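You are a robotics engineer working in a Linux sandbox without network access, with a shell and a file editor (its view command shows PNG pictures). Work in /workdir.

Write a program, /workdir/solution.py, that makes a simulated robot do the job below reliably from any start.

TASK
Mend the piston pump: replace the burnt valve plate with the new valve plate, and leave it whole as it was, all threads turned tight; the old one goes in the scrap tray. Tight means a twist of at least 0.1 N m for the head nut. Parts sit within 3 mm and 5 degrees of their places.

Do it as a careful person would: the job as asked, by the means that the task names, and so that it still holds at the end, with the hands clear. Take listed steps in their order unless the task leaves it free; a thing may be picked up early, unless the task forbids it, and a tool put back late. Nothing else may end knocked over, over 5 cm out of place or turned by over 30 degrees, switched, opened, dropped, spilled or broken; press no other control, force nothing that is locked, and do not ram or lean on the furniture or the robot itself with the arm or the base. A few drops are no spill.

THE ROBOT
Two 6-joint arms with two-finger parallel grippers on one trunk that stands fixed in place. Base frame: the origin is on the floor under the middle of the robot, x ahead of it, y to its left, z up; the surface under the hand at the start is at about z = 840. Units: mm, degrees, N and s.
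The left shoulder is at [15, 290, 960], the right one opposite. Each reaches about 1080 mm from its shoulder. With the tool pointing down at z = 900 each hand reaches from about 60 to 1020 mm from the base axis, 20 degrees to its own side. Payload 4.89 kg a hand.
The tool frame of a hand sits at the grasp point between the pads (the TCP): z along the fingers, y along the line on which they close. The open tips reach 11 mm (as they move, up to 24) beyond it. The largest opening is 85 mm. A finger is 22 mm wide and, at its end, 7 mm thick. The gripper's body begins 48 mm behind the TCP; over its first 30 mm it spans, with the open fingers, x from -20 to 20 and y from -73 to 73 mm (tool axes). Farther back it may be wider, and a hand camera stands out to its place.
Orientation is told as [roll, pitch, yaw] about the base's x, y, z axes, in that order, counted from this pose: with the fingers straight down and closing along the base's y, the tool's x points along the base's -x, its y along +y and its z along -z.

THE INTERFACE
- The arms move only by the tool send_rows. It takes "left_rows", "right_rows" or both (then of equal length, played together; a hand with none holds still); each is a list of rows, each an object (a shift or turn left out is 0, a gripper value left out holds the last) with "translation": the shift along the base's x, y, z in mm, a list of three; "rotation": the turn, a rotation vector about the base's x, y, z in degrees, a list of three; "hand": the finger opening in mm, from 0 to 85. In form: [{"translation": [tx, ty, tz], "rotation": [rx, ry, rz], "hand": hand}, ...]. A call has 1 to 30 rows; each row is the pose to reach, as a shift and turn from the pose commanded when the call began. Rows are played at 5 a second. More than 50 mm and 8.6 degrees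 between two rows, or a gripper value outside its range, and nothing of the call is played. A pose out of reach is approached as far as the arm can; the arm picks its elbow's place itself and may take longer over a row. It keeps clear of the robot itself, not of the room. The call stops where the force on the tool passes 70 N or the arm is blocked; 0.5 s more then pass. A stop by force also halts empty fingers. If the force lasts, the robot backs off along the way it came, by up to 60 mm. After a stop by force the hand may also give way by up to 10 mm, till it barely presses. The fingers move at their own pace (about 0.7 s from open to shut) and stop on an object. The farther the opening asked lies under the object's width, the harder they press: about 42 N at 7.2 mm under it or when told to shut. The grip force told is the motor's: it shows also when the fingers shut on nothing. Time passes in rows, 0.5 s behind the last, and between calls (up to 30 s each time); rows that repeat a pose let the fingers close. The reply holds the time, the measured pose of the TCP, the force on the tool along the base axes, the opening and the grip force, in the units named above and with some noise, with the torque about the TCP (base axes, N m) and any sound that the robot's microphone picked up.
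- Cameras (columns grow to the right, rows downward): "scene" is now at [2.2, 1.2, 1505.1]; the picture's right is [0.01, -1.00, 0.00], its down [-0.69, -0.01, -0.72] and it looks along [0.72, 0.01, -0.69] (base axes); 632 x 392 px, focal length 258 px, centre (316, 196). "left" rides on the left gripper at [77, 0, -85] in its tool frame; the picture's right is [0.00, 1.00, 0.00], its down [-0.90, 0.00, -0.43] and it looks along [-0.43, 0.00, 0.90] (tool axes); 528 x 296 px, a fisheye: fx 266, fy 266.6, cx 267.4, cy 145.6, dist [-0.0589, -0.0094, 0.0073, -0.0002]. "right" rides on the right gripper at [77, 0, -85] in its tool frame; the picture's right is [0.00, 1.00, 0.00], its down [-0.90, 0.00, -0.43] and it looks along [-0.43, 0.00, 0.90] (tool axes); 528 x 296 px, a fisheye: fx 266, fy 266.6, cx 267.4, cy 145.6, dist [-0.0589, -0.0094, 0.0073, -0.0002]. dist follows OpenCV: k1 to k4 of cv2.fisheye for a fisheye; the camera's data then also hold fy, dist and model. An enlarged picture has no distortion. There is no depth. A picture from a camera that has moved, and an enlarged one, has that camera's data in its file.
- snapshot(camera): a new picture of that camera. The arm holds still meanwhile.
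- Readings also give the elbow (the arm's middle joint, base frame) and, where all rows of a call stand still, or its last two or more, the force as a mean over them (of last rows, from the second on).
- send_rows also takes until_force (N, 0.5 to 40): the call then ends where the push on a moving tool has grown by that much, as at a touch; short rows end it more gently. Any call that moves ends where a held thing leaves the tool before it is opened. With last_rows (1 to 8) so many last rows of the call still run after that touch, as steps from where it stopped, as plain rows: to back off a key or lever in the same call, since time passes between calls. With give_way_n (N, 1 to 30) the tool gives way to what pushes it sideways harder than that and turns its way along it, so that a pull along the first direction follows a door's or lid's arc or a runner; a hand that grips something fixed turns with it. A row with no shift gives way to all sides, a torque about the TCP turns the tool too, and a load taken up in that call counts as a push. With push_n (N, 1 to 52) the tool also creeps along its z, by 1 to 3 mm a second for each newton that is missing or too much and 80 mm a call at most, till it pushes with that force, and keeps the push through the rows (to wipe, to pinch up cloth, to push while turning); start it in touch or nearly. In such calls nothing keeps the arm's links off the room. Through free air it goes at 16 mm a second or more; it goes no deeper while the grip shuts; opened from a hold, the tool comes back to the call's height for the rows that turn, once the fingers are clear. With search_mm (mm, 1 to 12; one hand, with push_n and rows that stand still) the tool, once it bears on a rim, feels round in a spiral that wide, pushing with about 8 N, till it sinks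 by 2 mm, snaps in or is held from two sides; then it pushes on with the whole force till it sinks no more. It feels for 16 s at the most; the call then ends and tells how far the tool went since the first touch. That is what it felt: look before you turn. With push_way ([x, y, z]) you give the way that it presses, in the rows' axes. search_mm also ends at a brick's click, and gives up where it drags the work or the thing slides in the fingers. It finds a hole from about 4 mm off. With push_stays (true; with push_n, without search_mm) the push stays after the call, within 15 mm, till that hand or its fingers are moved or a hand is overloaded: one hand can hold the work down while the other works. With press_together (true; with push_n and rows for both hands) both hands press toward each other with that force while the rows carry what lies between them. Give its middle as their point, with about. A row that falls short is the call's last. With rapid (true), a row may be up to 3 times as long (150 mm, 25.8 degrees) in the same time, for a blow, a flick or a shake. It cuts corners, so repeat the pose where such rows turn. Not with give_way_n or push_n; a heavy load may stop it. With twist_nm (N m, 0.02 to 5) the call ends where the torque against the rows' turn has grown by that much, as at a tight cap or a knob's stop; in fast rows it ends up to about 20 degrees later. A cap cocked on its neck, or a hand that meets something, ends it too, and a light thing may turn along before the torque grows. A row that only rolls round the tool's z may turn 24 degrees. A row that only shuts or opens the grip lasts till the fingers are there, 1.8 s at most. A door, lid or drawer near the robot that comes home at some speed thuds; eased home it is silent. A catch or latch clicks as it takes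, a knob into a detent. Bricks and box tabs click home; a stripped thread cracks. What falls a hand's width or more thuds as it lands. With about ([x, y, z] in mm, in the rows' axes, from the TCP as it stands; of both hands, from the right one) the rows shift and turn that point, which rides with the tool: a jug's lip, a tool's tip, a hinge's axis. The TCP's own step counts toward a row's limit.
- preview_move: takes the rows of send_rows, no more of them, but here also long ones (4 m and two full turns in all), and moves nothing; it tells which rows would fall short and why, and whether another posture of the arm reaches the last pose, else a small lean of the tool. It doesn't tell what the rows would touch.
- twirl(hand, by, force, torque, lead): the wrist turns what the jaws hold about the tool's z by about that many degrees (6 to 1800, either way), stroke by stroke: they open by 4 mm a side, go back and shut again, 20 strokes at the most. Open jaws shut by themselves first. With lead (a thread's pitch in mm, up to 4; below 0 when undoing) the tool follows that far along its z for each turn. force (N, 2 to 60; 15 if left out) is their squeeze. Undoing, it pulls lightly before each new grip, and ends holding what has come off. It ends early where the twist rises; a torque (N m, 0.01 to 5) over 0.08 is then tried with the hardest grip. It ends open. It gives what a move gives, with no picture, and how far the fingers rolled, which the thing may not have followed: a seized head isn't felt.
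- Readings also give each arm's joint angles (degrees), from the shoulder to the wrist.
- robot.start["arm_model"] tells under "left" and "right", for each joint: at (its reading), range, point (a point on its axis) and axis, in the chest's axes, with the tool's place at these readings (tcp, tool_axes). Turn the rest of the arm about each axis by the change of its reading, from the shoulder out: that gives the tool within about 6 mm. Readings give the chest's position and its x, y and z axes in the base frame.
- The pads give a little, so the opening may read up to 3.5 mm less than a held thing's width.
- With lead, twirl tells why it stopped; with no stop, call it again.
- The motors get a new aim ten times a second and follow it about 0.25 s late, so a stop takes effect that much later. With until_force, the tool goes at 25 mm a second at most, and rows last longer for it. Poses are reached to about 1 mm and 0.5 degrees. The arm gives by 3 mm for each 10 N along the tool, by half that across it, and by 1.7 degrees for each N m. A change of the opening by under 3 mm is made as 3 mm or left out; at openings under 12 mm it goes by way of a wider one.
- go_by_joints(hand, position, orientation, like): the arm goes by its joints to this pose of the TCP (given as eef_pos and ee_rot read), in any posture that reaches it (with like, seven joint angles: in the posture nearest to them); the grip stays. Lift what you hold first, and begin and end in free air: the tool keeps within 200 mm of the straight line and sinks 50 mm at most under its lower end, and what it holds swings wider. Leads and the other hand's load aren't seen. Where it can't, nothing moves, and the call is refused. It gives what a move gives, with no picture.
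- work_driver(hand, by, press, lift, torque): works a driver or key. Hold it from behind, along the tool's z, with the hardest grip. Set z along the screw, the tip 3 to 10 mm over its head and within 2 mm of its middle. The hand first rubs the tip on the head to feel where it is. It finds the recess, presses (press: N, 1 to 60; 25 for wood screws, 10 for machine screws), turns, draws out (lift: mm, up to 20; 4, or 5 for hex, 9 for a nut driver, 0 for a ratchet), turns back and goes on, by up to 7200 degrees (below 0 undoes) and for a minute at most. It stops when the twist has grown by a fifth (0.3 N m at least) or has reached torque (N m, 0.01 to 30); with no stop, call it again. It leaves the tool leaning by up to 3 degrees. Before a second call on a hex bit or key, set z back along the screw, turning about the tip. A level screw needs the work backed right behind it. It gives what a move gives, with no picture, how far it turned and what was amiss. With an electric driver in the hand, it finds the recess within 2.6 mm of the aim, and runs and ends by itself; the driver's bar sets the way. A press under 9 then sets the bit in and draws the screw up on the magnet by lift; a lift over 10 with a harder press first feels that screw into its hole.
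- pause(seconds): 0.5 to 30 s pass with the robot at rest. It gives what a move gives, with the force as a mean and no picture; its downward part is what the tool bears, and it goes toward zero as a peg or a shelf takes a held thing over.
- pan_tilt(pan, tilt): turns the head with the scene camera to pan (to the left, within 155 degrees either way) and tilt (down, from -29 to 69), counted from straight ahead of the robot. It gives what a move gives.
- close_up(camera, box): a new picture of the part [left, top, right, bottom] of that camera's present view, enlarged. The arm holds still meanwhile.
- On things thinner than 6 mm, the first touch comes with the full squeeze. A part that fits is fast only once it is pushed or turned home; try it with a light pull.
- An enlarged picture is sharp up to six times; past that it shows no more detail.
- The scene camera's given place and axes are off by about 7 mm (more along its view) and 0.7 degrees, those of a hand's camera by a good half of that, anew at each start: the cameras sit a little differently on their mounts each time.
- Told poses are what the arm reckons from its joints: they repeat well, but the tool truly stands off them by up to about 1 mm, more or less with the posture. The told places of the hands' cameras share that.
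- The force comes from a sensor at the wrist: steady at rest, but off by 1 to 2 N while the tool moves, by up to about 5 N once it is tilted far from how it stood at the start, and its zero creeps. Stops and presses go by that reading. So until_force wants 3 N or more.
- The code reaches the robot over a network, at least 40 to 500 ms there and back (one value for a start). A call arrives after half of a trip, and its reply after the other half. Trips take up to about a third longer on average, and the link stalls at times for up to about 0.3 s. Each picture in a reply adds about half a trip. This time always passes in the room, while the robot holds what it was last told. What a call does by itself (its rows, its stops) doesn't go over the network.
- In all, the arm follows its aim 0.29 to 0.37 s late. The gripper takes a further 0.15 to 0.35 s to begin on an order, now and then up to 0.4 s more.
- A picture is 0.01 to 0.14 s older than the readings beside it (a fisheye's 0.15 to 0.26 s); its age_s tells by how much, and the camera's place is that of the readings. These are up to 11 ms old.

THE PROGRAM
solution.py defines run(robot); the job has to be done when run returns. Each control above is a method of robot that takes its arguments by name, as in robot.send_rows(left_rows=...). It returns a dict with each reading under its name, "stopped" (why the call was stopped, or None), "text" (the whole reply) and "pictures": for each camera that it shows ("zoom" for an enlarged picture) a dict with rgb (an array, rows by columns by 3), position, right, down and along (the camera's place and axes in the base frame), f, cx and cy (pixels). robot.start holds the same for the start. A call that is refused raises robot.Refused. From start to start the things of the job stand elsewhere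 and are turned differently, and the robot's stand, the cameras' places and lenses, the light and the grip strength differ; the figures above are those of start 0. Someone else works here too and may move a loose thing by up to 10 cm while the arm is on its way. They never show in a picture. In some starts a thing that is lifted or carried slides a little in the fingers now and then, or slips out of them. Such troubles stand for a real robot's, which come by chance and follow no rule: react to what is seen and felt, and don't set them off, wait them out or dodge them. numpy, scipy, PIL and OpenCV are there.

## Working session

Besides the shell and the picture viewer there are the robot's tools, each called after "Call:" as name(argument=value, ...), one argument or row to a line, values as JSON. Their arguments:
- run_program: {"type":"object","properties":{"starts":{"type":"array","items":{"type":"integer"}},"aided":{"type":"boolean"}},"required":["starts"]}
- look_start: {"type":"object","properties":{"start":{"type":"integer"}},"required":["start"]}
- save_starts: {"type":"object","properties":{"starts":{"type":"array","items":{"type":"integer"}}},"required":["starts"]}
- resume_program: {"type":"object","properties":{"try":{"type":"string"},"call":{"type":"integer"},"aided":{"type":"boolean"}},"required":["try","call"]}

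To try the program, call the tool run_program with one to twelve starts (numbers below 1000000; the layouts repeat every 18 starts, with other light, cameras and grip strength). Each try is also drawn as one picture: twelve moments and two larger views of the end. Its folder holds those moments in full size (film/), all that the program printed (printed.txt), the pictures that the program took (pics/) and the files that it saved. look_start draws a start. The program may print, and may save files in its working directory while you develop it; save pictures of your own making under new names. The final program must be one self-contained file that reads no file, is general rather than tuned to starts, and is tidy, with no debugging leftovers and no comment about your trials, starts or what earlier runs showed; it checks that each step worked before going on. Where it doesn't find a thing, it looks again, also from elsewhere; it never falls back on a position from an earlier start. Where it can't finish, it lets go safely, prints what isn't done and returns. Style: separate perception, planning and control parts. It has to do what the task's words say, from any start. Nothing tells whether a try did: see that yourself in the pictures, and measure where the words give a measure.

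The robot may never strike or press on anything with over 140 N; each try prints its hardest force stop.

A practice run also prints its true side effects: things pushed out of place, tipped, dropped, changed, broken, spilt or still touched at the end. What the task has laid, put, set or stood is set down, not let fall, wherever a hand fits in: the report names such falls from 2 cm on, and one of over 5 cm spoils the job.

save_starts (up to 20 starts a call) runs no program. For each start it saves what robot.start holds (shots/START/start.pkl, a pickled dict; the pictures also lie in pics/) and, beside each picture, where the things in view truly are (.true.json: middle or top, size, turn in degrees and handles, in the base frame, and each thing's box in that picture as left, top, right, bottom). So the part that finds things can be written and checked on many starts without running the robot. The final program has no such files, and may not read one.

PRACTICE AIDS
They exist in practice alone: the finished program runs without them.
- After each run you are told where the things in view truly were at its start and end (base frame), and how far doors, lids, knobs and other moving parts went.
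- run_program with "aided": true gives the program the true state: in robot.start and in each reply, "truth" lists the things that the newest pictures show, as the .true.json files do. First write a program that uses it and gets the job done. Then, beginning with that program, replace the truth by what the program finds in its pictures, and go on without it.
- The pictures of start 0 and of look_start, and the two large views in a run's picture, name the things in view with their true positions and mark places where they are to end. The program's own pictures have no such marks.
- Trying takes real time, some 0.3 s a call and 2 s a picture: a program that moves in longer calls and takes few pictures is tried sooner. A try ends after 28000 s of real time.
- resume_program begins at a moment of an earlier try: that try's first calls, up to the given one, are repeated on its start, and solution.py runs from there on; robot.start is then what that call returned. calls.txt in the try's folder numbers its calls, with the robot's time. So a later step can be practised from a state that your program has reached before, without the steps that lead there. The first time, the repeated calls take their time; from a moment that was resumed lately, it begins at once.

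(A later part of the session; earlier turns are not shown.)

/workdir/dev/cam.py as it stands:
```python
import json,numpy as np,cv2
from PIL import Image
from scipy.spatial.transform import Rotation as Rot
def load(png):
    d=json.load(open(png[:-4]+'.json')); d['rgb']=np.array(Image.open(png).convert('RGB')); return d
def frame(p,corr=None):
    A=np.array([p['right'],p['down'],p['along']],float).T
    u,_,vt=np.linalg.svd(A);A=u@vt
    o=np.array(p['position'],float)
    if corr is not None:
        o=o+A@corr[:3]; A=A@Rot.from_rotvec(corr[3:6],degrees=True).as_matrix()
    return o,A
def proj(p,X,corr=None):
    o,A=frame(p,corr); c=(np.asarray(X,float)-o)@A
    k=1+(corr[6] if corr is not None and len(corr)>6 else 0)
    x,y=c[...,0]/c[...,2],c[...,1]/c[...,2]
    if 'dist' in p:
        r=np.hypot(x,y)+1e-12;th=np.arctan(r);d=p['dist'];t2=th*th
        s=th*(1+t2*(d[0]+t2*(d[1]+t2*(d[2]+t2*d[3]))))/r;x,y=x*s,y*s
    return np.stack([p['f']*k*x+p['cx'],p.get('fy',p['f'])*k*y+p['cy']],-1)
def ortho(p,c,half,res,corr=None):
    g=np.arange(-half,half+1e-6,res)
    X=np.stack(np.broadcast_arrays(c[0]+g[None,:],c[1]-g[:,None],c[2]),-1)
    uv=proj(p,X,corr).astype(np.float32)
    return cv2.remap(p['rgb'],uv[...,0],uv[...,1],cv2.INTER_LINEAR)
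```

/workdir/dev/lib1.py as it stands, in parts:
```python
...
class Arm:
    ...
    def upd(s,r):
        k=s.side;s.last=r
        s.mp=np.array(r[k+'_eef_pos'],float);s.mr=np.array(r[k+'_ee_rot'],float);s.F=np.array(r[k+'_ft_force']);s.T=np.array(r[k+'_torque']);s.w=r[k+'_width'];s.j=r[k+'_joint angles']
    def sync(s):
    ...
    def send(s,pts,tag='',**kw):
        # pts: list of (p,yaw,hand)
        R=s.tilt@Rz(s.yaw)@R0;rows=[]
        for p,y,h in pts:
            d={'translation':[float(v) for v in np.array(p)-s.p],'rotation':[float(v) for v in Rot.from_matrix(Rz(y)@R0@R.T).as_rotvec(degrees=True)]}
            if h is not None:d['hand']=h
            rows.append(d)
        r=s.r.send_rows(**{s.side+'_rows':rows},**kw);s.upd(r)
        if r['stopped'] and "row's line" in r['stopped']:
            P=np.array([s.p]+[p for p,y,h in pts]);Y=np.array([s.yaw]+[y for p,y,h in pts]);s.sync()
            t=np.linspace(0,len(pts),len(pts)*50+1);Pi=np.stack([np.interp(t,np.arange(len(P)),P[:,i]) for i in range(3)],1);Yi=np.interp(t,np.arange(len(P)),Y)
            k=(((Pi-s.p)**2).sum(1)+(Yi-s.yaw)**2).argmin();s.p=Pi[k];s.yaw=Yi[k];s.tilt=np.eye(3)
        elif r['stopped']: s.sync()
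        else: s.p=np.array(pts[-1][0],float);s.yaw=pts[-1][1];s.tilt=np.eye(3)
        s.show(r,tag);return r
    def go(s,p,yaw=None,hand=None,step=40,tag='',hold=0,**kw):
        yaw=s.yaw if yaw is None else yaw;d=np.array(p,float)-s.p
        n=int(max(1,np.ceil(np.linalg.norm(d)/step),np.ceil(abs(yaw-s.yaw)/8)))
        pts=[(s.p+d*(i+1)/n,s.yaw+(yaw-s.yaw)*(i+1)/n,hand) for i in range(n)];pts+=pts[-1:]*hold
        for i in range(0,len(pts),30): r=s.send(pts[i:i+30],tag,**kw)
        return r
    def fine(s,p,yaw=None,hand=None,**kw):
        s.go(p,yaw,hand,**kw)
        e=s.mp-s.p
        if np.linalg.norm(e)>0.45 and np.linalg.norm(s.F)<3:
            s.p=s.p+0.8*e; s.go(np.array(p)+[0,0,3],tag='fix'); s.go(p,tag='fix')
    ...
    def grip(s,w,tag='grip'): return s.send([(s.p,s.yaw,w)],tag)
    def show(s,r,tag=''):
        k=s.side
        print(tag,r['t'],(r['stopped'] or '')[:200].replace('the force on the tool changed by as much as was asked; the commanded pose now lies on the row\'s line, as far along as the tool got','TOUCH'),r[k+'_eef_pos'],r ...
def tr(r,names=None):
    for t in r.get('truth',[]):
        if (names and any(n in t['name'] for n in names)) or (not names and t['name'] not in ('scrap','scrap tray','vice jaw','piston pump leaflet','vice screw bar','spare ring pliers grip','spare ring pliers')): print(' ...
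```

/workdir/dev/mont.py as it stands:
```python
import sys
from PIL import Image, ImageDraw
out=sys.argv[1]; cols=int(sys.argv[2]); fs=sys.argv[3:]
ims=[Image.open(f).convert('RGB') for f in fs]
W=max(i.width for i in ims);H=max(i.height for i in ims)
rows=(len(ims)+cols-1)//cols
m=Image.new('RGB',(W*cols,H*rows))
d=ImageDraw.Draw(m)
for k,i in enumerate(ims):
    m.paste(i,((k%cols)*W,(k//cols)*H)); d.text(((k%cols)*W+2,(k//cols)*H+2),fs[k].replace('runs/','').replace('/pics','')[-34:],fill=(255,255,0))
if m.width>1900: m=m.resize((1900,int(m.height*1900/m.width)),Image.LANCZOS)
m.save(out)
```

```bash
cd /workdir; head -n -10 runs/011*/printed.txt | cut -c1-220;  python3 dev/mont.py pics/a.png 2 runs/011*/pics/*zoom.png
```

```text
 344.6  [753.0, -133.2, 1075.1] [0.0, 0.2, -121.1] F [0.0, 0.9, 0.3] T [-0.13, -0.01, 0.0] w 19.7 0.0 
 346.1  [753.1, -134.0, 1043.1] [0.0, 0.1, -121.0] F [-0.4, 0.9, 0.5] T [-0.13, -0.06, 0.0] w 19.7 0.0 
grip 347.8  [752.9, -133.9, 1043.2] [0.0, 0.1, -120.9] F [-1.0, 1.2, 0.3] T [-0.11, -0.03, 0.01] w 12.9 41.3 
stroke 351.6  [752.6, -133.4, 1044.3] [0.2, 0.3, 174.7] F [-0.6, 0.2, -4.9] T [-0.07, -0.04, -0.01] w 12.9 42.1 
stroke 359.7  [753.0, -133.4, 1043.8] [0.1, 0.1, 174.8] F [-0.3, 0.7, -6.9] T [-0.06, -0.06, -0.02] w 12.9 41.7 
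stroke 367.8  [753.1, -133.4, 1044.1] [0.1, 0.0, 174.8] F [-0.8, 0.6, -7.4] T [-0.04, -0.14, -0.01] w 12.9 42.0 
stroke 376.2  [753.2, -133.5, 1043.6] [0.1, 0.0, 175.0] F [-0.5, 0.6, -7.8] T [-0.02, -0.07, -0.01] w 12.9 41.9 
stroke 384.1  [753.0, -133.5, 1044.3] [0.1, 0.2, 174.8] F [-0.4, 0.5, -6.2] T [-0.04, -0.09, -0.03] w 12.9 41.9 
stroke 392.9  [753.3, -133.5, 1043.7] [0.0, 0.2, 174.7] F [-0.5, 0.7, -7.4] T [-0.05, -0.08, -0.01] w 12.9 41.2 
stroke 401.1  [753.0, -133.7, 1046.7] [0.1, 0.0, 174.7] F [0.0, 0.0, 0.0] T [0.01, -0.01, -0.01] w 12.9 42.0 
 402.4  [753.2, -133.7, 1075.0] [0.2, -0.1, 174.6] F [0.2, 0.5, 0.0] T [-0.07, 0.01, -0.01] w 12.9 41.5 
 407.1  [560.2, -179.9, 1074.6] [0.4, 0.3, 29.9] F [-0.3, 0.7, -0.4] T [-0.1, -0.05, 0.01] w 12.9 42.1 
 409.1  [559.7, -180.0, 884.6] [0.2, 0.0, 29.9] F [-0.6, 0.9, 0.3] T [-0.13, -0.09, 0.0] w 12.9 41.9 
set 411.3 stopped in row 7 (right hand): TOUCH [559.4, -180.2, 871.1] [0.2, 0.0, 29.9] F [-0.1, 0.4, 1.8] T [-0.04, -0.07, 0.0] w 12.9 41.6 
grip 412.6  [559.4, -180.2, 871.1] [0.2, 0.0, 29.9] F [-0.4, 0.5, 0.7] T [-0.07, -0.07, 0.0] w 25.2 0.1 
 414.8  [559.7, -180.0, 1075.3] [0.2, -0.1, 29.9] F [-0.1, 0.6, 0.7] T [-0.09, -0.01, -0.01] w 25.2 0.1 
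 417.3  [724.7, -99.9, 1079.6] [0.2, 0.3, 89.8] F [-0.6, 0.3, 0.2] T [-0.05, -0.1, 0.0] w 40.1 0.0 
fix 418.4  [724.6, -100.2, 1083.5] [0.0, 0.2, 89.8] F [-0.1, 0.4, -0.4] T [-0.05, -0.03, 0.0] w 40.1 0.0 
fix 419.6  [724.8, -100.0, 1080.5] [0.0, 0.2, 89.8] F [-0.2, 0.3, 0.4] T [-0.03, -0.03, 0.0] w 40.1 0.0 
 421.3  [724.9, -100.2, 1033.4] [0.0, 0.3, 89.8] F [-0.4, 0.7, 0.6] T [-0.11, -0.06, 0.0] w 40.1 0.1 
grip 422.9  [724.9, -100.2, 1033.6] [0.0, 0.2, 89.8] F [0.1, 0.5, 0.7] T [0.17, 0.06, -0.02] w 25.8 41.8 
 425.0  [725.1, -100.1, 1043.7] [0.0, 0.3, 89.8] F [0.3, 0.2, -5.9] T [-0.04, 0.03, -0.01] w 25.8 41.7 
 427.3  [725.5, -99.9, 1060.2] [0.1, 0.3, 89.8] F [-0.7, 0.5, -6.4] T [-0.09, -0.01, 0.02] w 25.8 42.1 
 429.6  [725.4, -99.8, 1100.2] [0.0, 0.3, 89.8] F [-0.1, 0.4, -6.3] T [-0.06, -0.02, -0.01] w 25.8 42.2 
      ['valve plate', [935.0, -65.0, 857.0], [106.0, 106.0, 31.0], -164.0, 0, [842.0, 873.0]]
      ['pad head', [726.0, -100.0, 1067.0], [106.0, 106.0, 56.0], 180.0, 0, [1038.0, 1095.0]]
      ['head nut', [602.0, -178.0, 851.0], [17.0, 17.0, 18.0], -90.0, 0, [842.0, 860.0]]
      ['head nut', [560.0, -180.0, 851.0], [17.0, 17.0, 18.0], -90.0, 0, [842.0, 860.0]]
      ['head nut', [481.0, -180.0, 851.0], [17.0, 17.0, 18.0], -90.0, 0, [842.0, 860.0]]
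      ['burnt valve plate', [725.0, -100.0, 983.0], [106.0, 106.0, 31.0], 180.0, 0, [968.0, 999.0]]
 433.5  [500.0, -299.9, 1100.2] [0.3, 0.1, -0.4] F [0.3, 0.9, -5.3] T [-0.13, 0.05, 0.0] w 25.8 41.9 
 435.4  [499.6, -300.2, 915.9] [0.3, 0.1, -0.3] F [-0.1, 0.4, -5.2] T [-0.05, -0.03, 0.01] w 25.8 41.8 
set 437.6 stopped in row 7 (right hand): TOUCH [500.1, -300.5, 901.4] [0.3, 0.1, -0.3] F [-0.1, 0.8, -4.9] T [-0.13, -0.04, 0.01] w 25.8 41.6 
grip 439.1  [500.1, -300.5, 901.4] [0.3, 0.1, -0.3] F [-0.4, 0.5, 0.1] T [-0.06, -0.05, 0.0] w 45.6 0.1 
 441.1  [499.3, -299.5, 1080.4] [0.3, 0.1, -0.3] F [-0.2, -0.2, -0.2] T [0.04, -0.04, -0.02] w 45.6 0.1 
```

View /workdir/pics/a.png

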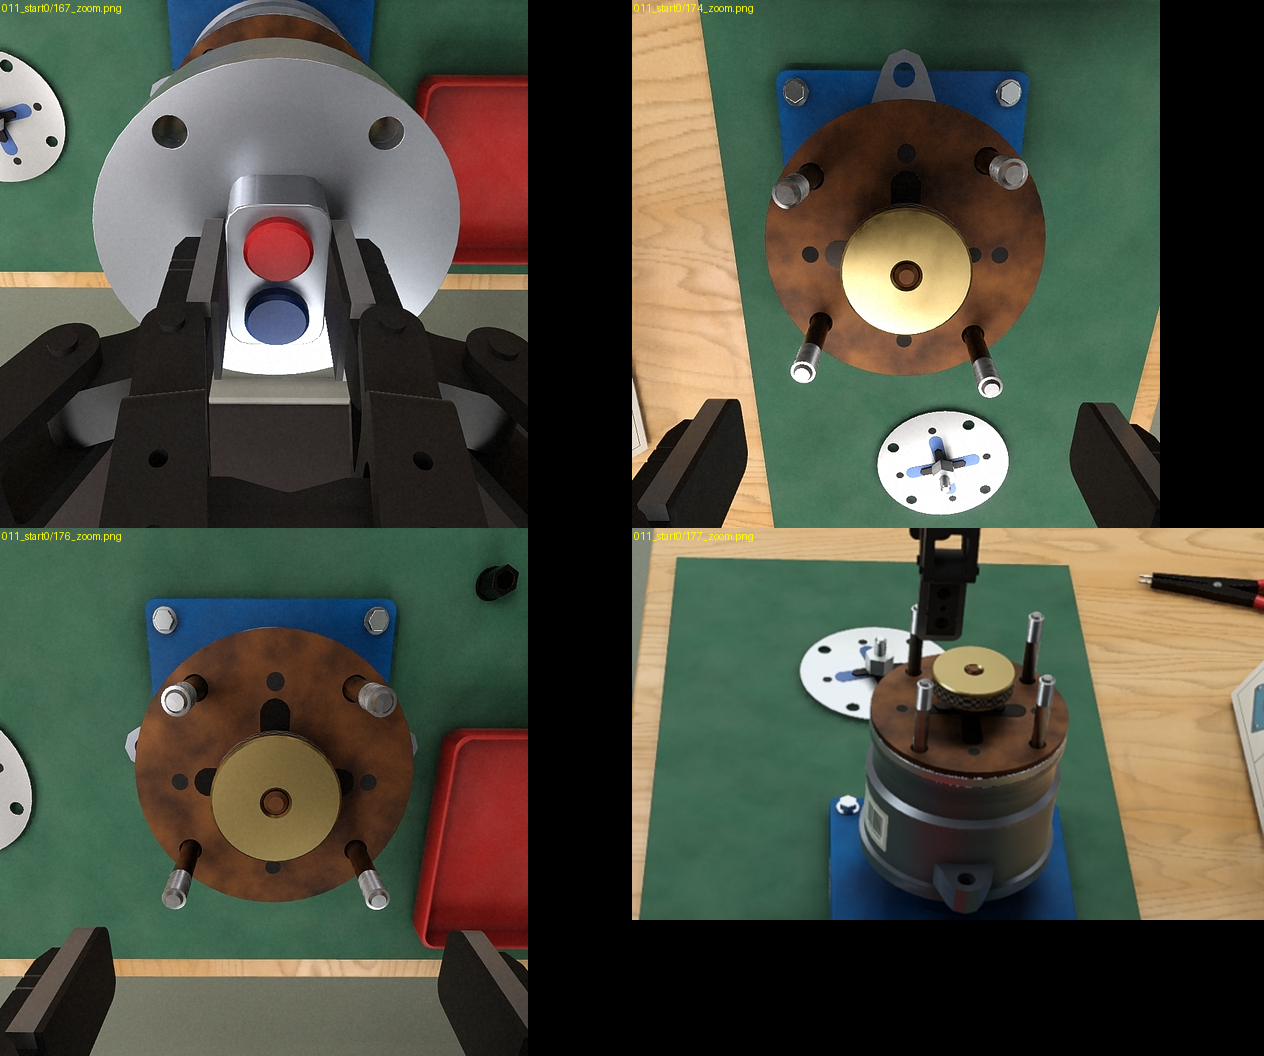

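```bash
cd /workdir; tail -2 runs/011*/calls.txt; cat dev/lib1.py > solution.py; cat >> solution.py <<'EOF'
def run(robot):
    a=Arm(robot,'right')
    C=np.array([724.95,-99.8])
    a.fine([*C,1060],0,hand=54)
    a.go([*C,1011],step=10)
    a.grip(0)
    tr(robot.close_up(camera='right',box=[150,60,385,295]),['oil','burnt'])
    a.go([*C,1014],step=3,hold=2)
    a.go([*C,1018],step=3,hold=2)
    tr(robot.close_up(camera='right',box=[150,60,385,295]),['oil','burnt'])
    a.go([*C,1030],step=3,hold=2)
    tr(robot.close_up(camera='right',box=[150,60,385,295]),['oil','burnt'])
    robot.close_up(camera='scene',box=[300,135,380,195])
    a.go(a.p)
EOF
```

```text
140 448.3 s close_up
141 449.5 s send_rows
```

Call:
resume_program(
  try="011_start0",
  call=141,
  aided=true,
)

```text
start 0: the program ran to its end; ended at 468 s after 13 calls; force stops 0; side effects: ve baffle is still touched; picture: runs/012_start0/film.png
truly, at the start (base frame, mm): valve plate middle [935.0, -65.0, 857.0], turned -164.0 degrees; pad head middle [725.0, -100.0, 1000.0], turned 180.0 degrees; head nut middle [697.0, -134.0, 1015.0], turned -180.0 degrees; head nut middle [753.0, -134.0, 1015.0], turned -180.0 degrees; head nut middle [691.0, -72.0, 1015.0], turned -180.0 degrees; scrap top [542.0, -25.0, 846.0], turned 180.0 degrees; scrap tray middle [542.0, -25.0, 856.0], turned 180.0 degrees; vice jaw middle [260.0, -90.0, 910.0], slid to 0.0 (shut 0.0, open 80.0); piston pump leaflet middle [760.0, -375.0, 947.0], turned 178.0 degrees
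truly, at the end (base frame, mm): valve plate middle [935.0, -65.0, 857.0], turned -164.0 degrees; oil baffle middle [725.0, -100.0, 1011.0], turned -180.0 degrees; pad head middle [501.0, -301.0, 868.0], turned 90.0 degrees; head nut middle [602.0, -178.0, 851.0], turned -90.0 degrees; head nut middle [560.0, -180.0, 851.0], turned -90.0 degrees; head nut middle [520.0, -180.0, 851.0], turned -90.0 degrees; head nut middle [481.0, -180.0, 851.0], turned -90.0 degrees; burnt valve plate middle [725.0, -100.0, 983.0], turned 180.0 degrees; scrap top [542.0, -25.0, 846.0], turned 180.0 degrees; scrap tray middle [542.0, -25.0, 856.0], turned 180.0 degrees; piston pump leaflet middle [760.0, -375.0, 947.0], turned 178.0 degrees; spare ring pliers grip middle [1021.0, -358.0, 845.0], turned to -0.0 degrees (shut 0.0, open 9.0); vice jaw middle [260.0, -90.0, 910.0], slid to 0.0 (shut 0.0, open 80.0)
truly, parts that move: vice jaw slides from 0 (shut) to 80 (open) mm: 0 at the start, 0 to 0 on the way, 0 at the end; spare ring pliers grip turns from 0 (shut) to 9 (open) degrees: -0 at the start, -0 to -0 on the way, -0 at the end; vice screw bar turns from 0 (shut) to 200 (open) degrees: 0 at the start, 0 to 0 on the way, 0 at the end
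 452.9  [725.2, -100.3, 1060.0] [-0.1, 0.0, 0.3] F [-0.3, 0.4, -0.1] T [-0.06, -0.05, 0.0] w 54.4 0.0 
fix 454.0  [724.8, -99.6, 1063.0] [-0.1, 0.0, 0.4] F [-0.3, 0.5, -0.6] T [-0.07, -0.04, 0.0] w 54.4 0.1 
fix 455.2  [724.8, -99.7, 1059.4] [-0.1, 0.1, 0.4] F [-0.3, 0.6, -0.2] T [-0.09, -0.05, 0.01] w 54.4 0.0 
 457.1  [724.7, -99.5, 1010.6] [-0.1, 0.1, 0.5] F [0.4, 0.5, 0.5] T [-0.07, 0.04, 0.0] w 54.4 0.1 
grip 459.3  [724.7, -99.5, 1010.9] [-0.1, 0.1, 0.4] F [0.5, 0.4, 0.6] T [-0.07, 0.05, 0.0] w 42.2 41.3 
      ['oil baffle', [725.0, -100.0, 993.0], [44.0, 42.0, 11.0], -180.0, 0, [987.0, 998.0]]
      ['burnt valve plate', [725.0, -100.0, 983.0], [106.0, 106.0, 31.0], 180.0, 0, [968.0, 999.0]]
 461.3  [724.7, -99.6, 1013.8] [-0.1, 0.1, 0.4] F [0.1, 0.1, 0.5] T [-0.01, 0.01, 0.0] w 42.2 41.6 
 463.0  [725.0, -99.8, 1017.3] [-0.1, 0.1, 0.4] F [-0.2, 0.9, 0.1] T [-0.12, -0.03, 0.0] w 42.2 41.2 
      ['oil baffle', [725.0, -100.0, 999.0], [44.0, 42.0, 11.0], -180.0, 0, [993.0, 1004.0]]
      ['burnt valve plate', [725.0, -100.0, 983.0], [106.0, 106.0, 31.0], 180.0, 0, [968.0, 999.0]]
 465.6  [725.0, -99.8, 1029.3] [-0.1, 0.1, 0.4] F [-0.9, 0.9, -0.4] T [-0.13, -0.13, 0.0] w 42.2 41.2 
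      ['oil baffle', [725.0, -100.0, 1011.0], [44.0, 42.0, 11.0], -180.0, 0, [1006.0, 1017.0]]
      ['burnt valve plate', [725.0, -100.0, 983.0], [106.0, 106.0, 31.0], 180.0, 0, [968.0, 999.0]]
 467.5  [725.0, -99.8, 1029.3] [-0.1, 0.1, 0.4] F [-0.7, 0.7, -0.2] T [-0.11, -0.11, -0.01] w 42.2 41.1
```

```bash
cd /workdir; python3 dev/mont.py pics/a.png 2 runs/012*/pics/*zoom.png
```

```text
(no output)
```

View /workdir/pics/a.png

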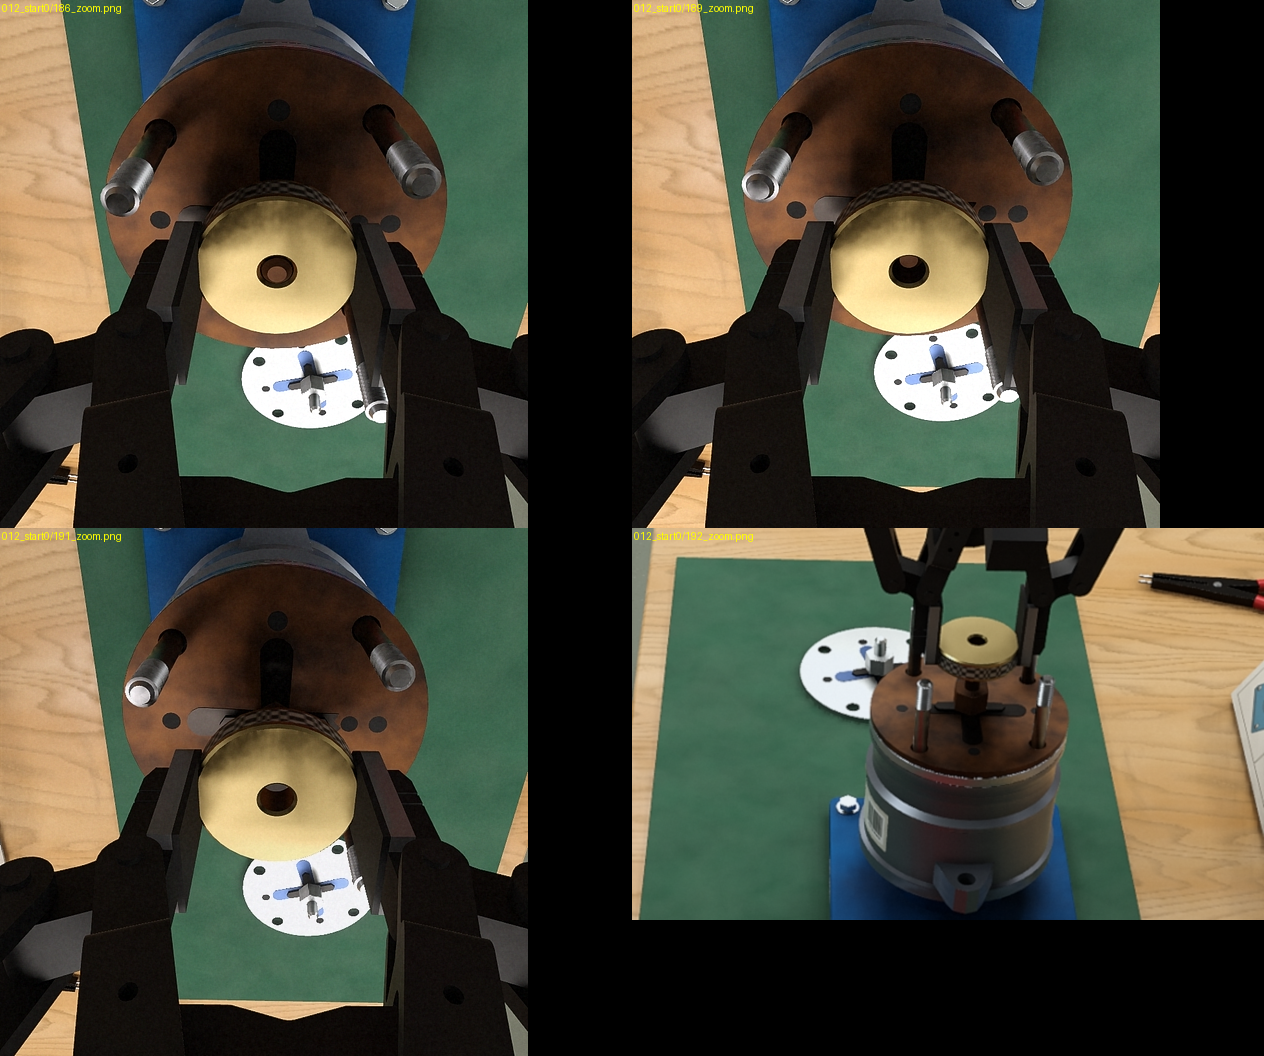

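```bash
cd /workdir; tail -1 runs/012*/calls.txt; cat dev/lib1.py > solution.py; cat >> solution.py <<'EOF'
def run(robot):
    a=Arm(robot,'right')
    C=np.array([724.95,-99.8])
    a.go([*C,1070],0)
    P=[400,-220]
    a.go([*P,1070],0)
    a.go([*P,878])
    a.go([*P,855],until_force=4,step=3,tag='set')
    a.grip(56)
    a.go([*P,930])
    tr(robot.close_up(camera='right',box=[150,30,385,265]),['oil'])
    a.go([*P,1060])
    for yaw in (0,90):
        c,s=np.cos(np.radians(yaw)),np.sin(np.radians(yaw))
        a.go([725+25*c,-100+25*s,1050],yaw,hand=85)
        r=robot.close_up(camera='right',box=[150,0,385,235])
    a.go([800,-100,1060],20)
    a.go([875,-90,1000],20)
    a.go([885,-80,940],20)
    robot.close_up(camera='right',box=[170,100,350,280])
    robot.snapshot(camera='right')
    a.go([860,-90,1000],20)
    a.go([800,-100,1060],20)
    a.go([*C,1060],0,hand=30)
EOF
```

```text
154 467.5 s send_rows
```

Call:
resume_program(
  try="012_start0",
  call=154,
  aided=true,
)

```text
start 0: the program ran to its end; ended at 500 s after 20 calls; force stops 0; side effects: none; picture: runs/013_start0/film.png
truly, at the start (base frame, mm): valve plate middle [935.0, -65.0, 857.0], turned -164.0 degrees; pad head middle [725.0, -100.0, 1000.0], turned 180.0 degrees; head nut middle [697.0, -134.0, 1015.0], turned -180.0 degrees; head nut middle [753.0, -134.0, 1015.0], turned -180.0 degrees; head nut middle [691.0, -72.0, 1015.0], turned -180.0 degrees; scrap top [542.0, -25.0, 846.0], turned 180.0 degrees; scrap tray middle [542.0, -25.0, 856.0], turned 180.0 degrees; vice jaw middle [260.0, -90.0, 910.0], slid to 0.0 (shut 0.0, open 80.0); piston pump leaflet middle [760.0, -375.0, 947.0], turned 178.0 degrees
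truly, at the end (base frame, mm): valve plate middle [935.0, -65.0, 857.0], turned -164.0 degrees; oil baffle middle [400.0, -220.0, 845.0], turned 180.0 degrees; pad head middle [501.0, -301.0, 868.0], turned 90.0 degrees; head nut middle [602.0, -178.0, 851.0], turned -90.0 degrees; head nut middle [560.0, -180.0, 851.0], turned -90.0 degrees; head nut middle [520.0, -180.0, 851.0], turned -90.0 degrees; head nut middle [481.0, -180.0, 851.0], turned -90.0 degrees; burnt valve plate middle [725.0, -100.0, 983.0], turned 180.0 degrees; scrap top [542.0, -25.0, 846.0], turned 180.0 degrees; scrap tray middle [542.0, -25.0, 856.0], turned 180.0 degrees; piston pump leaflet middle [760.0, -375.0, 947.0], turned 178.0 degrees; vice jaw middle [260.0, -90.0, 910.0], slid to 0.0 (shut 0.0, open 80.0); spare ring pliers grip middle [1021.0, -358.0, 845.0], turned to -0.0 degrees (shut 0.0, open 9.0)
truly, parts that move: vice jaw slides from 0 (shut) to 80 (open) mm: 0 at the start, 0 to 0 on the way, 0 at the end; spare ring pliers grip turns from 0 (shut) to 9 (open) degrees: -0 at the start, -0 to -0 on the way, -0 at the end; vice screw bar turns from 0 (shut) to 200 (open) degrees: 0 at the start, 0 to 0 on the way, 0 at the end
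 468.9  [724.7, -99.9, 1070.2] [-0.1, 0.1, -0.1] F [-0.3, 0.4, -0.4] T [-0.06, -0.04, 0.0] w 42.2 41.3 
 471.6  [399.9, -220.7, 1069.5] [-0.1, 0.0, -0.1] F [0.4, 1.0, 0.1] T [-0.14, 0.06, 0.0] w 42.2 40.5 
 473.5  [399.9, -220.2, 878.4] [-0.1, 0.0, -0.1] F [-0.2, 0.8, -0.3] T [-0.12, -0.05, 0.0] w 42.2 40.7 
set 475.8 stopped in row 8 (right hand): TOUCH [399.6, -220.0, 863.4] [-0.1, 0.1, -0.1] F [0.1, 0.9, 0.3] T [-0.09, -0.02, 0.0] w 42.2 41.5 
grip 477.4  [399.5, -220.0, 863.4] [-0.1, 0.1, -0.1] F [-0.1, 0.7, -0.4] T [-0.09, -0.02, -0.01] w 56.1 0.0 
 478.8  [399.3, -220.3, 930.0] [-0.1, 0.0, -0.1] F [-0.4, 0.8, -0.2] T [-0.11, -0.05, -0.02] w 56.1 0.1 
      ['oil baffle', [400.0, -220.0, 845.0], [44.0, 42.0, 11.0], 180.0, 0, [840.0, 851.0]]
 480.9  [399.7, -220.2, 1060.0] [-0.1, -0.2, -0.1] F [-0.6, 0.8, -0.2] T [-0.12, -0.09, -0.02] w 56.1 0.0 
 483.9  [749.5, -99.5, 1050.3] [-0.1, -0.1, 0.0] F [0.1, 0.4, -0.2] T [-0.06, 0.01, -0.01] w 84.7 0.1 
 487.6  [724.5, -75.6, 1049.8] [-0.2, -0.2, 89.9] F [0.1, 0.5, 0.3] T [-0.05, 0.02, -0.01] w 84.7 0.0 
 490.8  [799.5, -100.4, 1059.9] [-0.1, -0.1, 19.9] F [-0.4, 0.7, 0.1] T [-0.1, -0.06, 0.0] w 84.7 0.1 
 492.3  [874.0, -90.2, 1000.7] [-0.1, -0.3, 19.9] F [-0.6, 0.7, 0.2] T [-0.1, -0.09, -0.01] w 84.7 0.2 
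 493.6  [884.3, -79.9, 939.8] [-0.1, 0.0, 20.0] F [0.4, 0.4, 0.9] T [-0.05, 0.03, 0.01] w 84.7 0.2 
 495.8  [859.7, -89.7, 1000.0] [-0.1, -0.2, 19.9] F [-0.3, 1.0, -0.2] T [-0.12, -0.05, 0.0] w 84.7 0.1 
 497.4  [799.4, -100.3, 1060.5] [-0.1, -0.2, 19.9] F [-0.3, 0.4, -0.6] T [-0.06, -0.05, -0.01] w 84.7 0.1 
 499.6  [724.6, -100.2, 1060.1] [0.0, -0.2, -0.1] F [0.1, 1.2, 0.3] T [-0.18, 0.0, -0.01] w 30.3 0.2
```

```bash
cd /workdir; ls runs/013*/pics; cat > dev/t2.py <<'EOF'
import sys;sys.path.insert(0,'dev')
from cam import *
import glob
ps=[load(f) for f in sorted(glob.glob('runs/013*/pics/*zoom.png'))]
corr=np.load('dev/corr0.npy')
a=np.hstack([ortho(ps[1],(725,-100,972),60,0.2,corr),ortho(ps[2],(725,-100,972),60,0.2,corr),ortho(ps[3],(935,-65,846),60,0.2,corr)])
b=np.hstack([ortho(ps[1],(725,-100,987),30,0.1,corr),ortho(ps[2],(725,-100,987),30,0.1,corr),ortho(ps[3],(935,-65,861),30,0.1,corr)])
Image.fromarray(np.vstack([a,b])).save('pics/a.png')
EOF
python3 dev/t2.py
```

```text
202_zoom.json
202_zoom.png
205_zoom.json
205_zoom.png
207_zoom.json
207_zoom.png
211_zoom.json
211_zoom.png
212_right.json
212_right.png
```

View /workdir/pics/a.png

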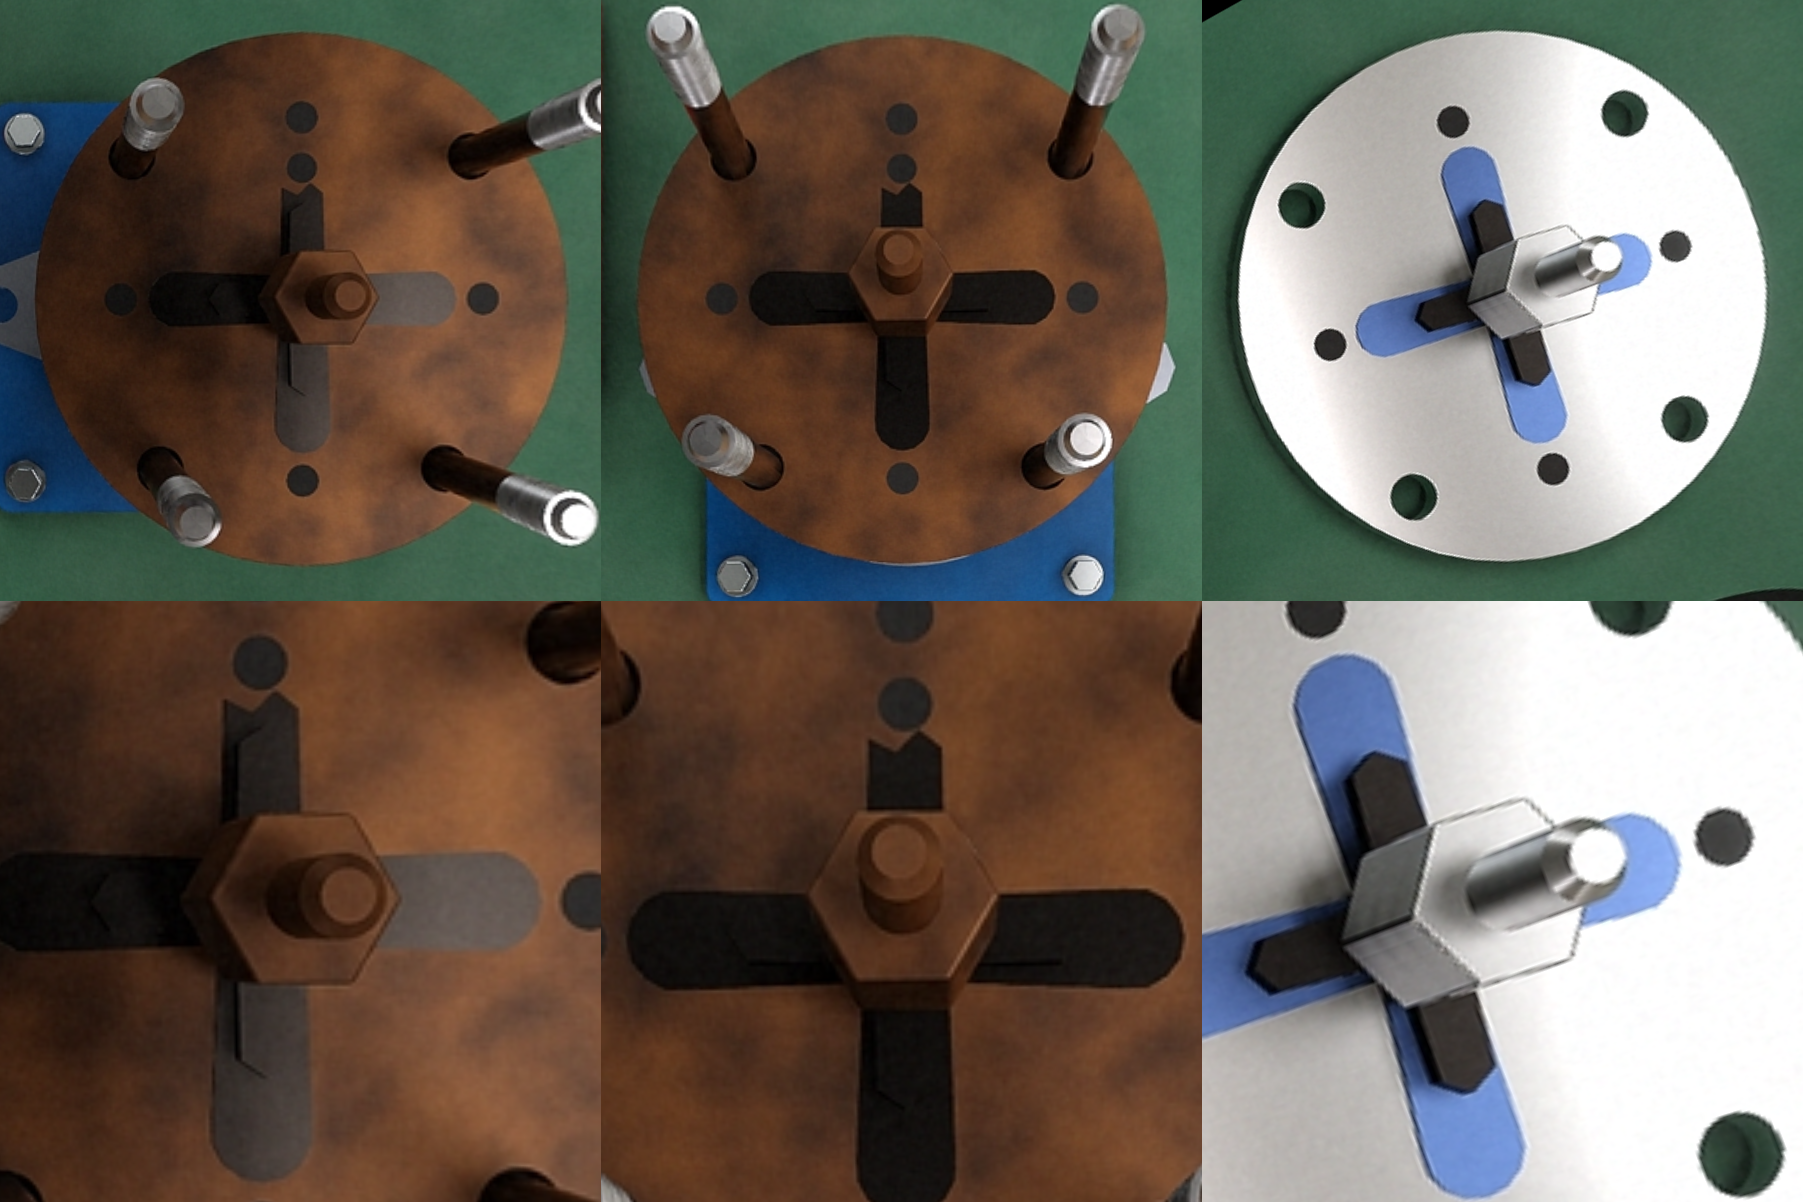

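```bash
cd /workdir; tail -1 runs/013*/calls.txt; cat > dev/lib2.py <<'EOF'
import numpy as np
from scipy.spatial.transform import Rotation as Rot
DOWN=np.diag([-1.,1,-1])
def rot(q): return Rot.from_rotvec([q[4],q[5],0],degrees=True).as_matrix()@Rot.from_euler('z',q[3],degrees=True).as_matrix()@DOWN
def pose(xy,z,yaw,lean=(0,0)): return np.array([xy[0],xy[1],z,yaw,*lean],float)
def u(a): return np.array([np.cos(np.radians(a)),np.sin(np.radians(a))])
class Arm:
    def __init__(s,robot,side):
        s.r=robot;s.side=side;s.read(robot.start);s.aim=s.at.copy()
    def read(s,r):
        k=s.side;s.last=r
        s.F=np.array(r[k+'_ft_force']);s.T=np.array(r[k+'_torque']);s.w=r[k+'_width'];j=s.j=r[k+'_joint angles']
        M=Rot.from_euler('xyz',r[k+'_ee_rot'],degrees=True).as_matrix()
        ax=np.cross([0,0,1],M[:,2]);n=np.linalg.norm(ax);lean=ax/max(n,1e-9)*np.degrees(np.arcsin(min(n,1)))
        Y=Rot.from_rotvec(lean,degrees=True).as_matrix().T@M;yaw=np.degrees(np.arctan2(Y[1,0],Y[0,0]))
        g=j[0]-j[6] if k=='right' else j[6]-j[0]
        s.at=np.r_[r[k+'_eef_pos'],g+(yaw-g+180)%360-180,lean[:2]]
    def az(s): return s.j[0] if s.side=='right' else -s.j[0]
    def play(s,pts,tag='',free=False,**kw):
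        R=rot(s.aim);rows=[]
        for q,h in pts:
            d={'translation':(q[:3]-s.aim[:3]).tolist(),'rotation':Rot.from_matrix(rot(q)@R.T).as_rotvec(degrees=True).tolist()}
            if h is not None:d['hand']=h
            rows.append(d)
        r=s.r.send_rows(**{s.side+'_rows':rows},**kw);s.read(r)
        if r['stopped'] and "row's line" in r['stopped']:
            P=np.array([s.aim]+[q for q,h in pts]);t=np.linspace(0,len(pts),len(pts)*50+1)
            Pi=np.stack([np.interp(t,np.arange(len(P)),P[:,i]) for i in range(6)],1)
            s.aim=Pi[((Pi-s.at)**2).sum(1).argmin()]
        elif r['stopped']: s.aim=s.at.copy()
        else:
            s.aim=pts[-1][0].copy()
            if free:
                e=s.at-s.aim
                s.aim+=e if np.linalg.norm(e)>3 else 0.35*e
        s.show(r,tag);return r
    def line(s,a,b,step=40,turn=8):
        d=b-a;n=int(max(1,np.ceil(np.linalg.norm(d[:3])/step),np.ceil(np.linalg.norm(d[3:])/turn)))
        return [(a+d*(i+1)/n,None) for i in range(n)]
    def go(s,*qs,hand=None,step=40,turn=8,tag='',hold=0,free=True,**kw):
        pts=[];a=s.aim
        for q in qs: pts+=s.line(a,q,step,turn);a=q
        pts+=pts[-1:]*hold
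        if hand is not None: pts[0]=(pts[0][0],hand)
        for i in range(0,len(pts),30):
            r=s.play(pts[i:i+30],tag,free and not kw,**kw)
            if r['stopped']: break
        return r
    def z(s,z,**kw):
        q=s.aim.copy();q[2]=z;return s.go(q,**kw)
    def grip(s,w,tag='grip'): return s.play([(s.aim,w)],tag)
    def show(s,r,tag=''):
        k=s.side
        print(tag,r['t'],(r['stopped'] or '')[:230].replace("the force on the tool changed by as much as was asked; the commanded pose now lies on the row's line, as far along as the tool got",'TOUCH'),np.round(s.at,1).tolist(),'F',r[k+'_ft_force'],'T',r[k+'_torque'],'w',r[k+'_width'],r[k+'_grip_force'],{a:b for a,b in r.items() if not a.startswith(('left','right','chest','head','t','pictures','stopped'))} or '')
def tr(r,names=None):
    for t in r.get('truth',[]):
        if (names and any(n in t['name'] for n in names)) or (not names and t['name'] not in ('scrap','scrap tray','vice jaw','piston pump leaflet','vice screw bar','spare ring pliers grip','spare ring pliers')): print('     ',[v for k,v in t.items() if k!='box'])
EOF
cat dev/lib2.py > solution.py; cat >> solution.py <<'EOF'
def run(robot):
    a=Arm(robot,'right')
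    C=np.array([724.95,-99.8])
    a.go(pose(C,1040,0),hand=28)
    a.go(pose(C,1001,0),step=10)
    a.grip(0)
    tr(robot.close_up(camera='right',box=[150,60,385,295]),['burnt'])
    a.z(1015,step=4,hold=1,free=False)
    a.z(1065,step=8)
    tr(robot.close_up(camera='right',box=[150,60,385,295]),['burnt'])
    a.go(pose((542,-25),1065,0),pose((542,-25),895,0))
    a.z(865,until_force=4,step=3,tag='set')
    a.grip(30)
    a.z(950)
    tr(robot.close_up(camera='right',box=[130,20,405,295]),['burnt'])
    a.go(pose((542,-25),1060,0),pose(C+[25,0],1060,0),hand=40)
    robot.close_up(camera='right',box=[150,0,385,235])
    # fetch
    P=np.array([935.,-65]);th=14;yaw=16
    lean=th*np.array([u(yaw)[1],-u(yaw)[0]])
    tz=rot(pose(P,0,yaw,lean))[:,2];print(tz)
    g=np.r_[np.r_[P,852]-24.5*tz,yaw,lean]
    a.go(pose((850,-90),1060,yaw,lean))
    a.go(g+[-12,-3,70,0,0,0])
    robot.close_up(camera='right',box=[150,40,385,275])
    a.go(g,step=10,until_force=5)
    a.grip(0)
    robot.close_up(camera='scene',box=[270,90,420,200])
    a.go(g+[0,0,30,0,0,0],step=10)
    tr(robot.close_up(camera='right',box=[150,60,385,295]),['valve'])
    S=np.array([400,-340.])
    h=g.copy();h[:2]+=S-P
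    a.go(g+[-50,-14,195,0,0,0])
    a.go(h+[0,0,195,0,0,0],h+[0,0,12,0,0,0])
    a.go(h-[0,0,10,0,0,0],until_force=4,step=3,tag='set')
    a.grip(35)
    a.z(930)
    a.go(pose(S+15*u(yaw),930,yaw))
    tr(robot.close_up(camera='right',box=[130,0,405,275]),['valve'])
    a.go(a.aim)
EOF
```

```text
174 499.6 s send_rows
```

Call:
resume_program(
  try="013_start0",
  call=174,
  aided=true,
)

```text
start 0: the program ran to its end; ended at 548 s after 30 calls; force stops 0; side effects: none; picture: runs/014_start0/film.png
truly, at the start (base frame, mm): valve plate middle [935.0, -65.0, 857.0], turned -164.0 degrees; pad head middle [725.0, -100.0, 1000.0], turned 180.0 degrees; head nut middle [697.0, -134.0, 1015.0], turned -180.0 degrees; head nut middle [753.0, -134.0, 1015.0], turned -180.0 degrees; head nut middle [691.0, -72.0, 1015.0], turned -180.0 degrees; scrap top [542.0, -25.0, 846.0], turned 180.0 degrees; scrap tray middle [542.0, -25.0, 856.0], turned 180.0 degrees; vice jaw middle [260.0, -90.0, 910.0], slid to 0.0 (shut 0.0, open 80.0); piston pump leaflet middle [760.0, -375.0, 947.0], turned 178.0 degrees
truly, at the end (base frame, mm): valve plate middle [400.0, -340.0, 855.0], turned -164.0 degrees; oil baffle middle [400.0, -220.0, 845.0], turned 180.0 degrees; pad head middle [501.0, -301.0, 868.0], turned 90.0 degrees; head nut middle [602.0, -178.0, 851.0], turned -90.0 degrees; head nut middle [560.0, -180.0, 851.0], turned -90.0 degrees; head nut middle [520.0, -180.0, 851.0], turned -90.0 degrees; head nut middle [481.0, -180.0, 851.0], turned -90.0 degrees; burnt valve plate middle [542.0, -25.0, 861.0], turned 180.0 degrees; scrap top [542.0, -25.0, 846.0], turned 180.0 degrees; vice jaw middle [260.0, -90.0, 910.0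], slid to 0.0 (shut 0.0, open 80.0); vice screw bar middle [185.0, -90.0, 886.0], turned to 0.0 degrees (shut 0.0, open 200.0); scrap tray middle [542.0, -25.0, 856.0], turned 180.0 degrees; piston pump leaflet middle [760.0, -375.0, 947.0], turned 178.0 degrees
truly, parts that move: vice jaw slides from 0 (shut) to 80 (open) mm: 0 at the start, 0 to 0 on the way, 0 at the end; spare ring pliers grip turns from 0 (shut) to 9 (open) degrees: -0 at the start, -0 to -0 on the way, -0 at the end; vice screw bar turns from 0 (shut) to 200 (open) degrees: 0 at the start, 0 to 0 on the way, 0 at the end
6] T [-0.02, 0.0, -0.01] w 16.7 41.9 
      ['burnt valve plate', [725.0, -100.0, 1047.0], [106.0, 106.0, 31.0], 180.0, 0, [1032.0, 1063.0]]
 512.9  [541.7, -25.2, 894.5, -0.1, 0.0, 0.0] F [-0.3, 0.7, -2.3] T [-0.1, -0.05, 0.01] w 16.7 41.4 
set 515.2 stopped in row 8 (right hand): TOUCH [542.1, -25.0, 878.7, -0.1, 0.0, 0.0] F [-0.6, 0.6, -2.2] T [-0.06, -0.09, 0.01] w 16.7 41.9 
grip 516.8  [542.1, -25.0, 878.8, -0.1, 0.0, 0.0] F [-0.5, 0.7, 0.4] T [-0.1, -0.07, 0.01] w 30.3 0.0 
 518.1  [541.9, -24.5, 950.3, -0.1, 0.0, 0.0] F [0.0, 0.8, 0.5] T [-0.12, 0.01, -0.01] w 30.3 0.1 
      ['burnt valve plate', [542.0, -25.0, 861.0], [106.0, 106.0, 31.0], 180.0, 0, [846.0, 877.0]]
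 521.3  [749.9, -99.5, 1059.8, -0.1, 0.0, 0.1] F [-1.0, 0.3, -0.1] T [-0.05, -0.15, 0.0] w 40.5 0.1 
[ 0.23255025  0.06668271 -0.97029573]
 523.3  [849.8, -90.4, 1059.8, 16.1, 3.8, -13.3] F [-0.6, 2.1, 1.1] T [-0.29, -0.05, -0.07] w 40.5 0.1 
 525.1  [917.7, -69.6, 946.3, 16.1, 3.9, -13.5] F [-1.0, 2.0, 1.3] T [-0.27, -0.09, -0.08] w 40.5 0.1 
 529.2  [930.0, -67.1, 876.0, 16.1, 3.9, -13.5] F [-0.7, 1.8, 1.5] T [-0.24, -0.04, -0.07] w 40.5 0.0 
grip 531.0  [929.8, -66.9, 876.0, 16.1, 4.0, -13.4] F [-1.4, 2.6, 1.3] T [-0.15, -0.01, -0.08] w 16.7 42.1 
 532.9  [929.8, -66.5, 905.3, 16.1, 3.9, -13.5] F [-0.7, 1.5, -2.3] T [-0.21, -0.07, -0.08] w 16.7 42.0 
      ['valve plate', [935.0, -65.0, 887.0], [106.0, 106.0, 31.0], -164.0, 0, [872.0, 903.0]]
      ['burnt valve plate', [542.0, -25.0, 861.0], [106.0, 106.0, 31.0], 180.0, 0, [846.0, 877.0]]
 535.3  [879.4, -80.8, 1069.9, 16.1, 3.9, -13.4] F [0.0, 1.7, -1.8] T [-0.24, 0.05, -0.06] w 16.7 41.9 
 540.0  [393.3, -341.0, 888.2, 16.1, 3.9, -13.5] F [-0.1, 1.7, -1.7] T [-0.22, 0.03, -0.06] w 16.7 41.3 
set 542.3 stopped in row 8 (right hand): TOUCH [395.0, -341.4, 873.5, 16.1, 3.9, -13.5] F [-0.1, 2.3, -1.2] T [-0.3, 0.01, -0.09] w 16.7 42.0 
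grip 543.9  [395.0, -341.5, 873.6, 16.1, 3.9, -13.5] F [-0.2, 2.1, 1.4] T [-0.29, 0.02, -0.09] w 35.7 0.2 
 545.2  [394.3, -341.6, 930.2, 16.1, 3.9, -13.5] F [-1.0, 2.4, 0.4] T [-0.33, -0.11, -0.11] w 35.7 0.1 
 546.5  [414.7, -335.6, 929.6, 16.1, -0.0, 0.1] F [-0.8, 1.3, -0.3] T [-0.18, -0.13, 0.0] w 35.7 0.1 
      ['valve plate', [400.0, -340.0, 855.0], [106.0, 106.0, 31.0], -164.0, 0, [840.0, 871.0]]
      ['burnt valve plate', [542.0, -25.0, 861.0], [106.0, 106.0, 31.0], 180.0, 0, [846.0, 877.0]]
 548.1  [414.7, -335.6, 929.8, 16.1, 0.0, 0.0] F [-0.8, 1.1, -0.4] T [-0.16, -0.13, 0.01] w 35.7 0.0
```

```bash
cd /workdir; head -12 runs/014*/printed.txt; python3 dev/mont.py pics/a.png 3 runs/014*/pics/*zoom.png
```

```text
 501.4  [724.8, -100.0, 1040.0, -0.1, 0.0, 0.0] F [-0.2, 0.7, 0.4] T [-0.1, -0.03, 0.01] w 27.5 0.0 
 503.1  [725.0, -100.0, 1001.1, -0.1, 0.0, 0.0] F [-0.1, 0.8, -0.4] T [-0.11, -0.01, -0.01] w 27.5 0.1 
grip 504.8  [724.9, -100.0, 1001.2, -0.1, 0.0, 0.0] F [-0.8, 0.9, 0.6] T [-0.17, 0.13, 0.01] w 16.7 41.7 
      ['burnt valve plate', [725.0, -100.0, 984.0], [106.0, 106.0, 31.0], 180.0, 0, [968.0, 999.0]]
 507.2  [724.7, -100.1, 1014.5, -0.1, 0.0, 0.0] F [-0.1, 1.0, -3.1] T [-0.13, -0.03, 0.0] w 16.7 41.8 
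 509.5  [724.9, -100.1, 1065.1, -0.1, 0.0, 0.0] F [0.1, 0.2, -3.6] T [-0.02, 0.0, -0.01] w 16.7 41.9 
      ['burnt valve plate', [725.0, -100.0, 1047.0], [106.0, 106.0, 31.0], 180.0, 0, [1032.0, 1063.0]]
 512.9  [541.7, -25.2, 894.5, -0.1, 0.0, 0.0] F [-0.3, 0.7, -2.3] T [-0.1, -0.05, 0.01] w 16.7 41.4 
set 515.2 stopped in row 8 (right hand): TOUCH [542.1, -25.0, 878.7, -0.1, 0.0, 0.0] F [-0.6, 0.6, -2.2] T [-0.06, -0.09, 0.01] w 16.7 41.9 
grip 516.8  [542.1, -25.0, 878.8, -0.1, 0.0, 0.0] F [-0.5, 0.7, 0.4] T [-0.1, -0.07, 0.01] w 30.3 0.0 
 518.1  [541.9, -24.5, 950.3, -0.1, 0.0, 0.0] F [0.0, 0.8, 0.5] T [-0.12, 0.01, -0.01] w 30.3 0.1 
      ['burnt valve plate', [542.0, -25.0, 861.0], [106.0, 106.0, 31.0], 180.0, 0, [846.0, 877.0]]
```

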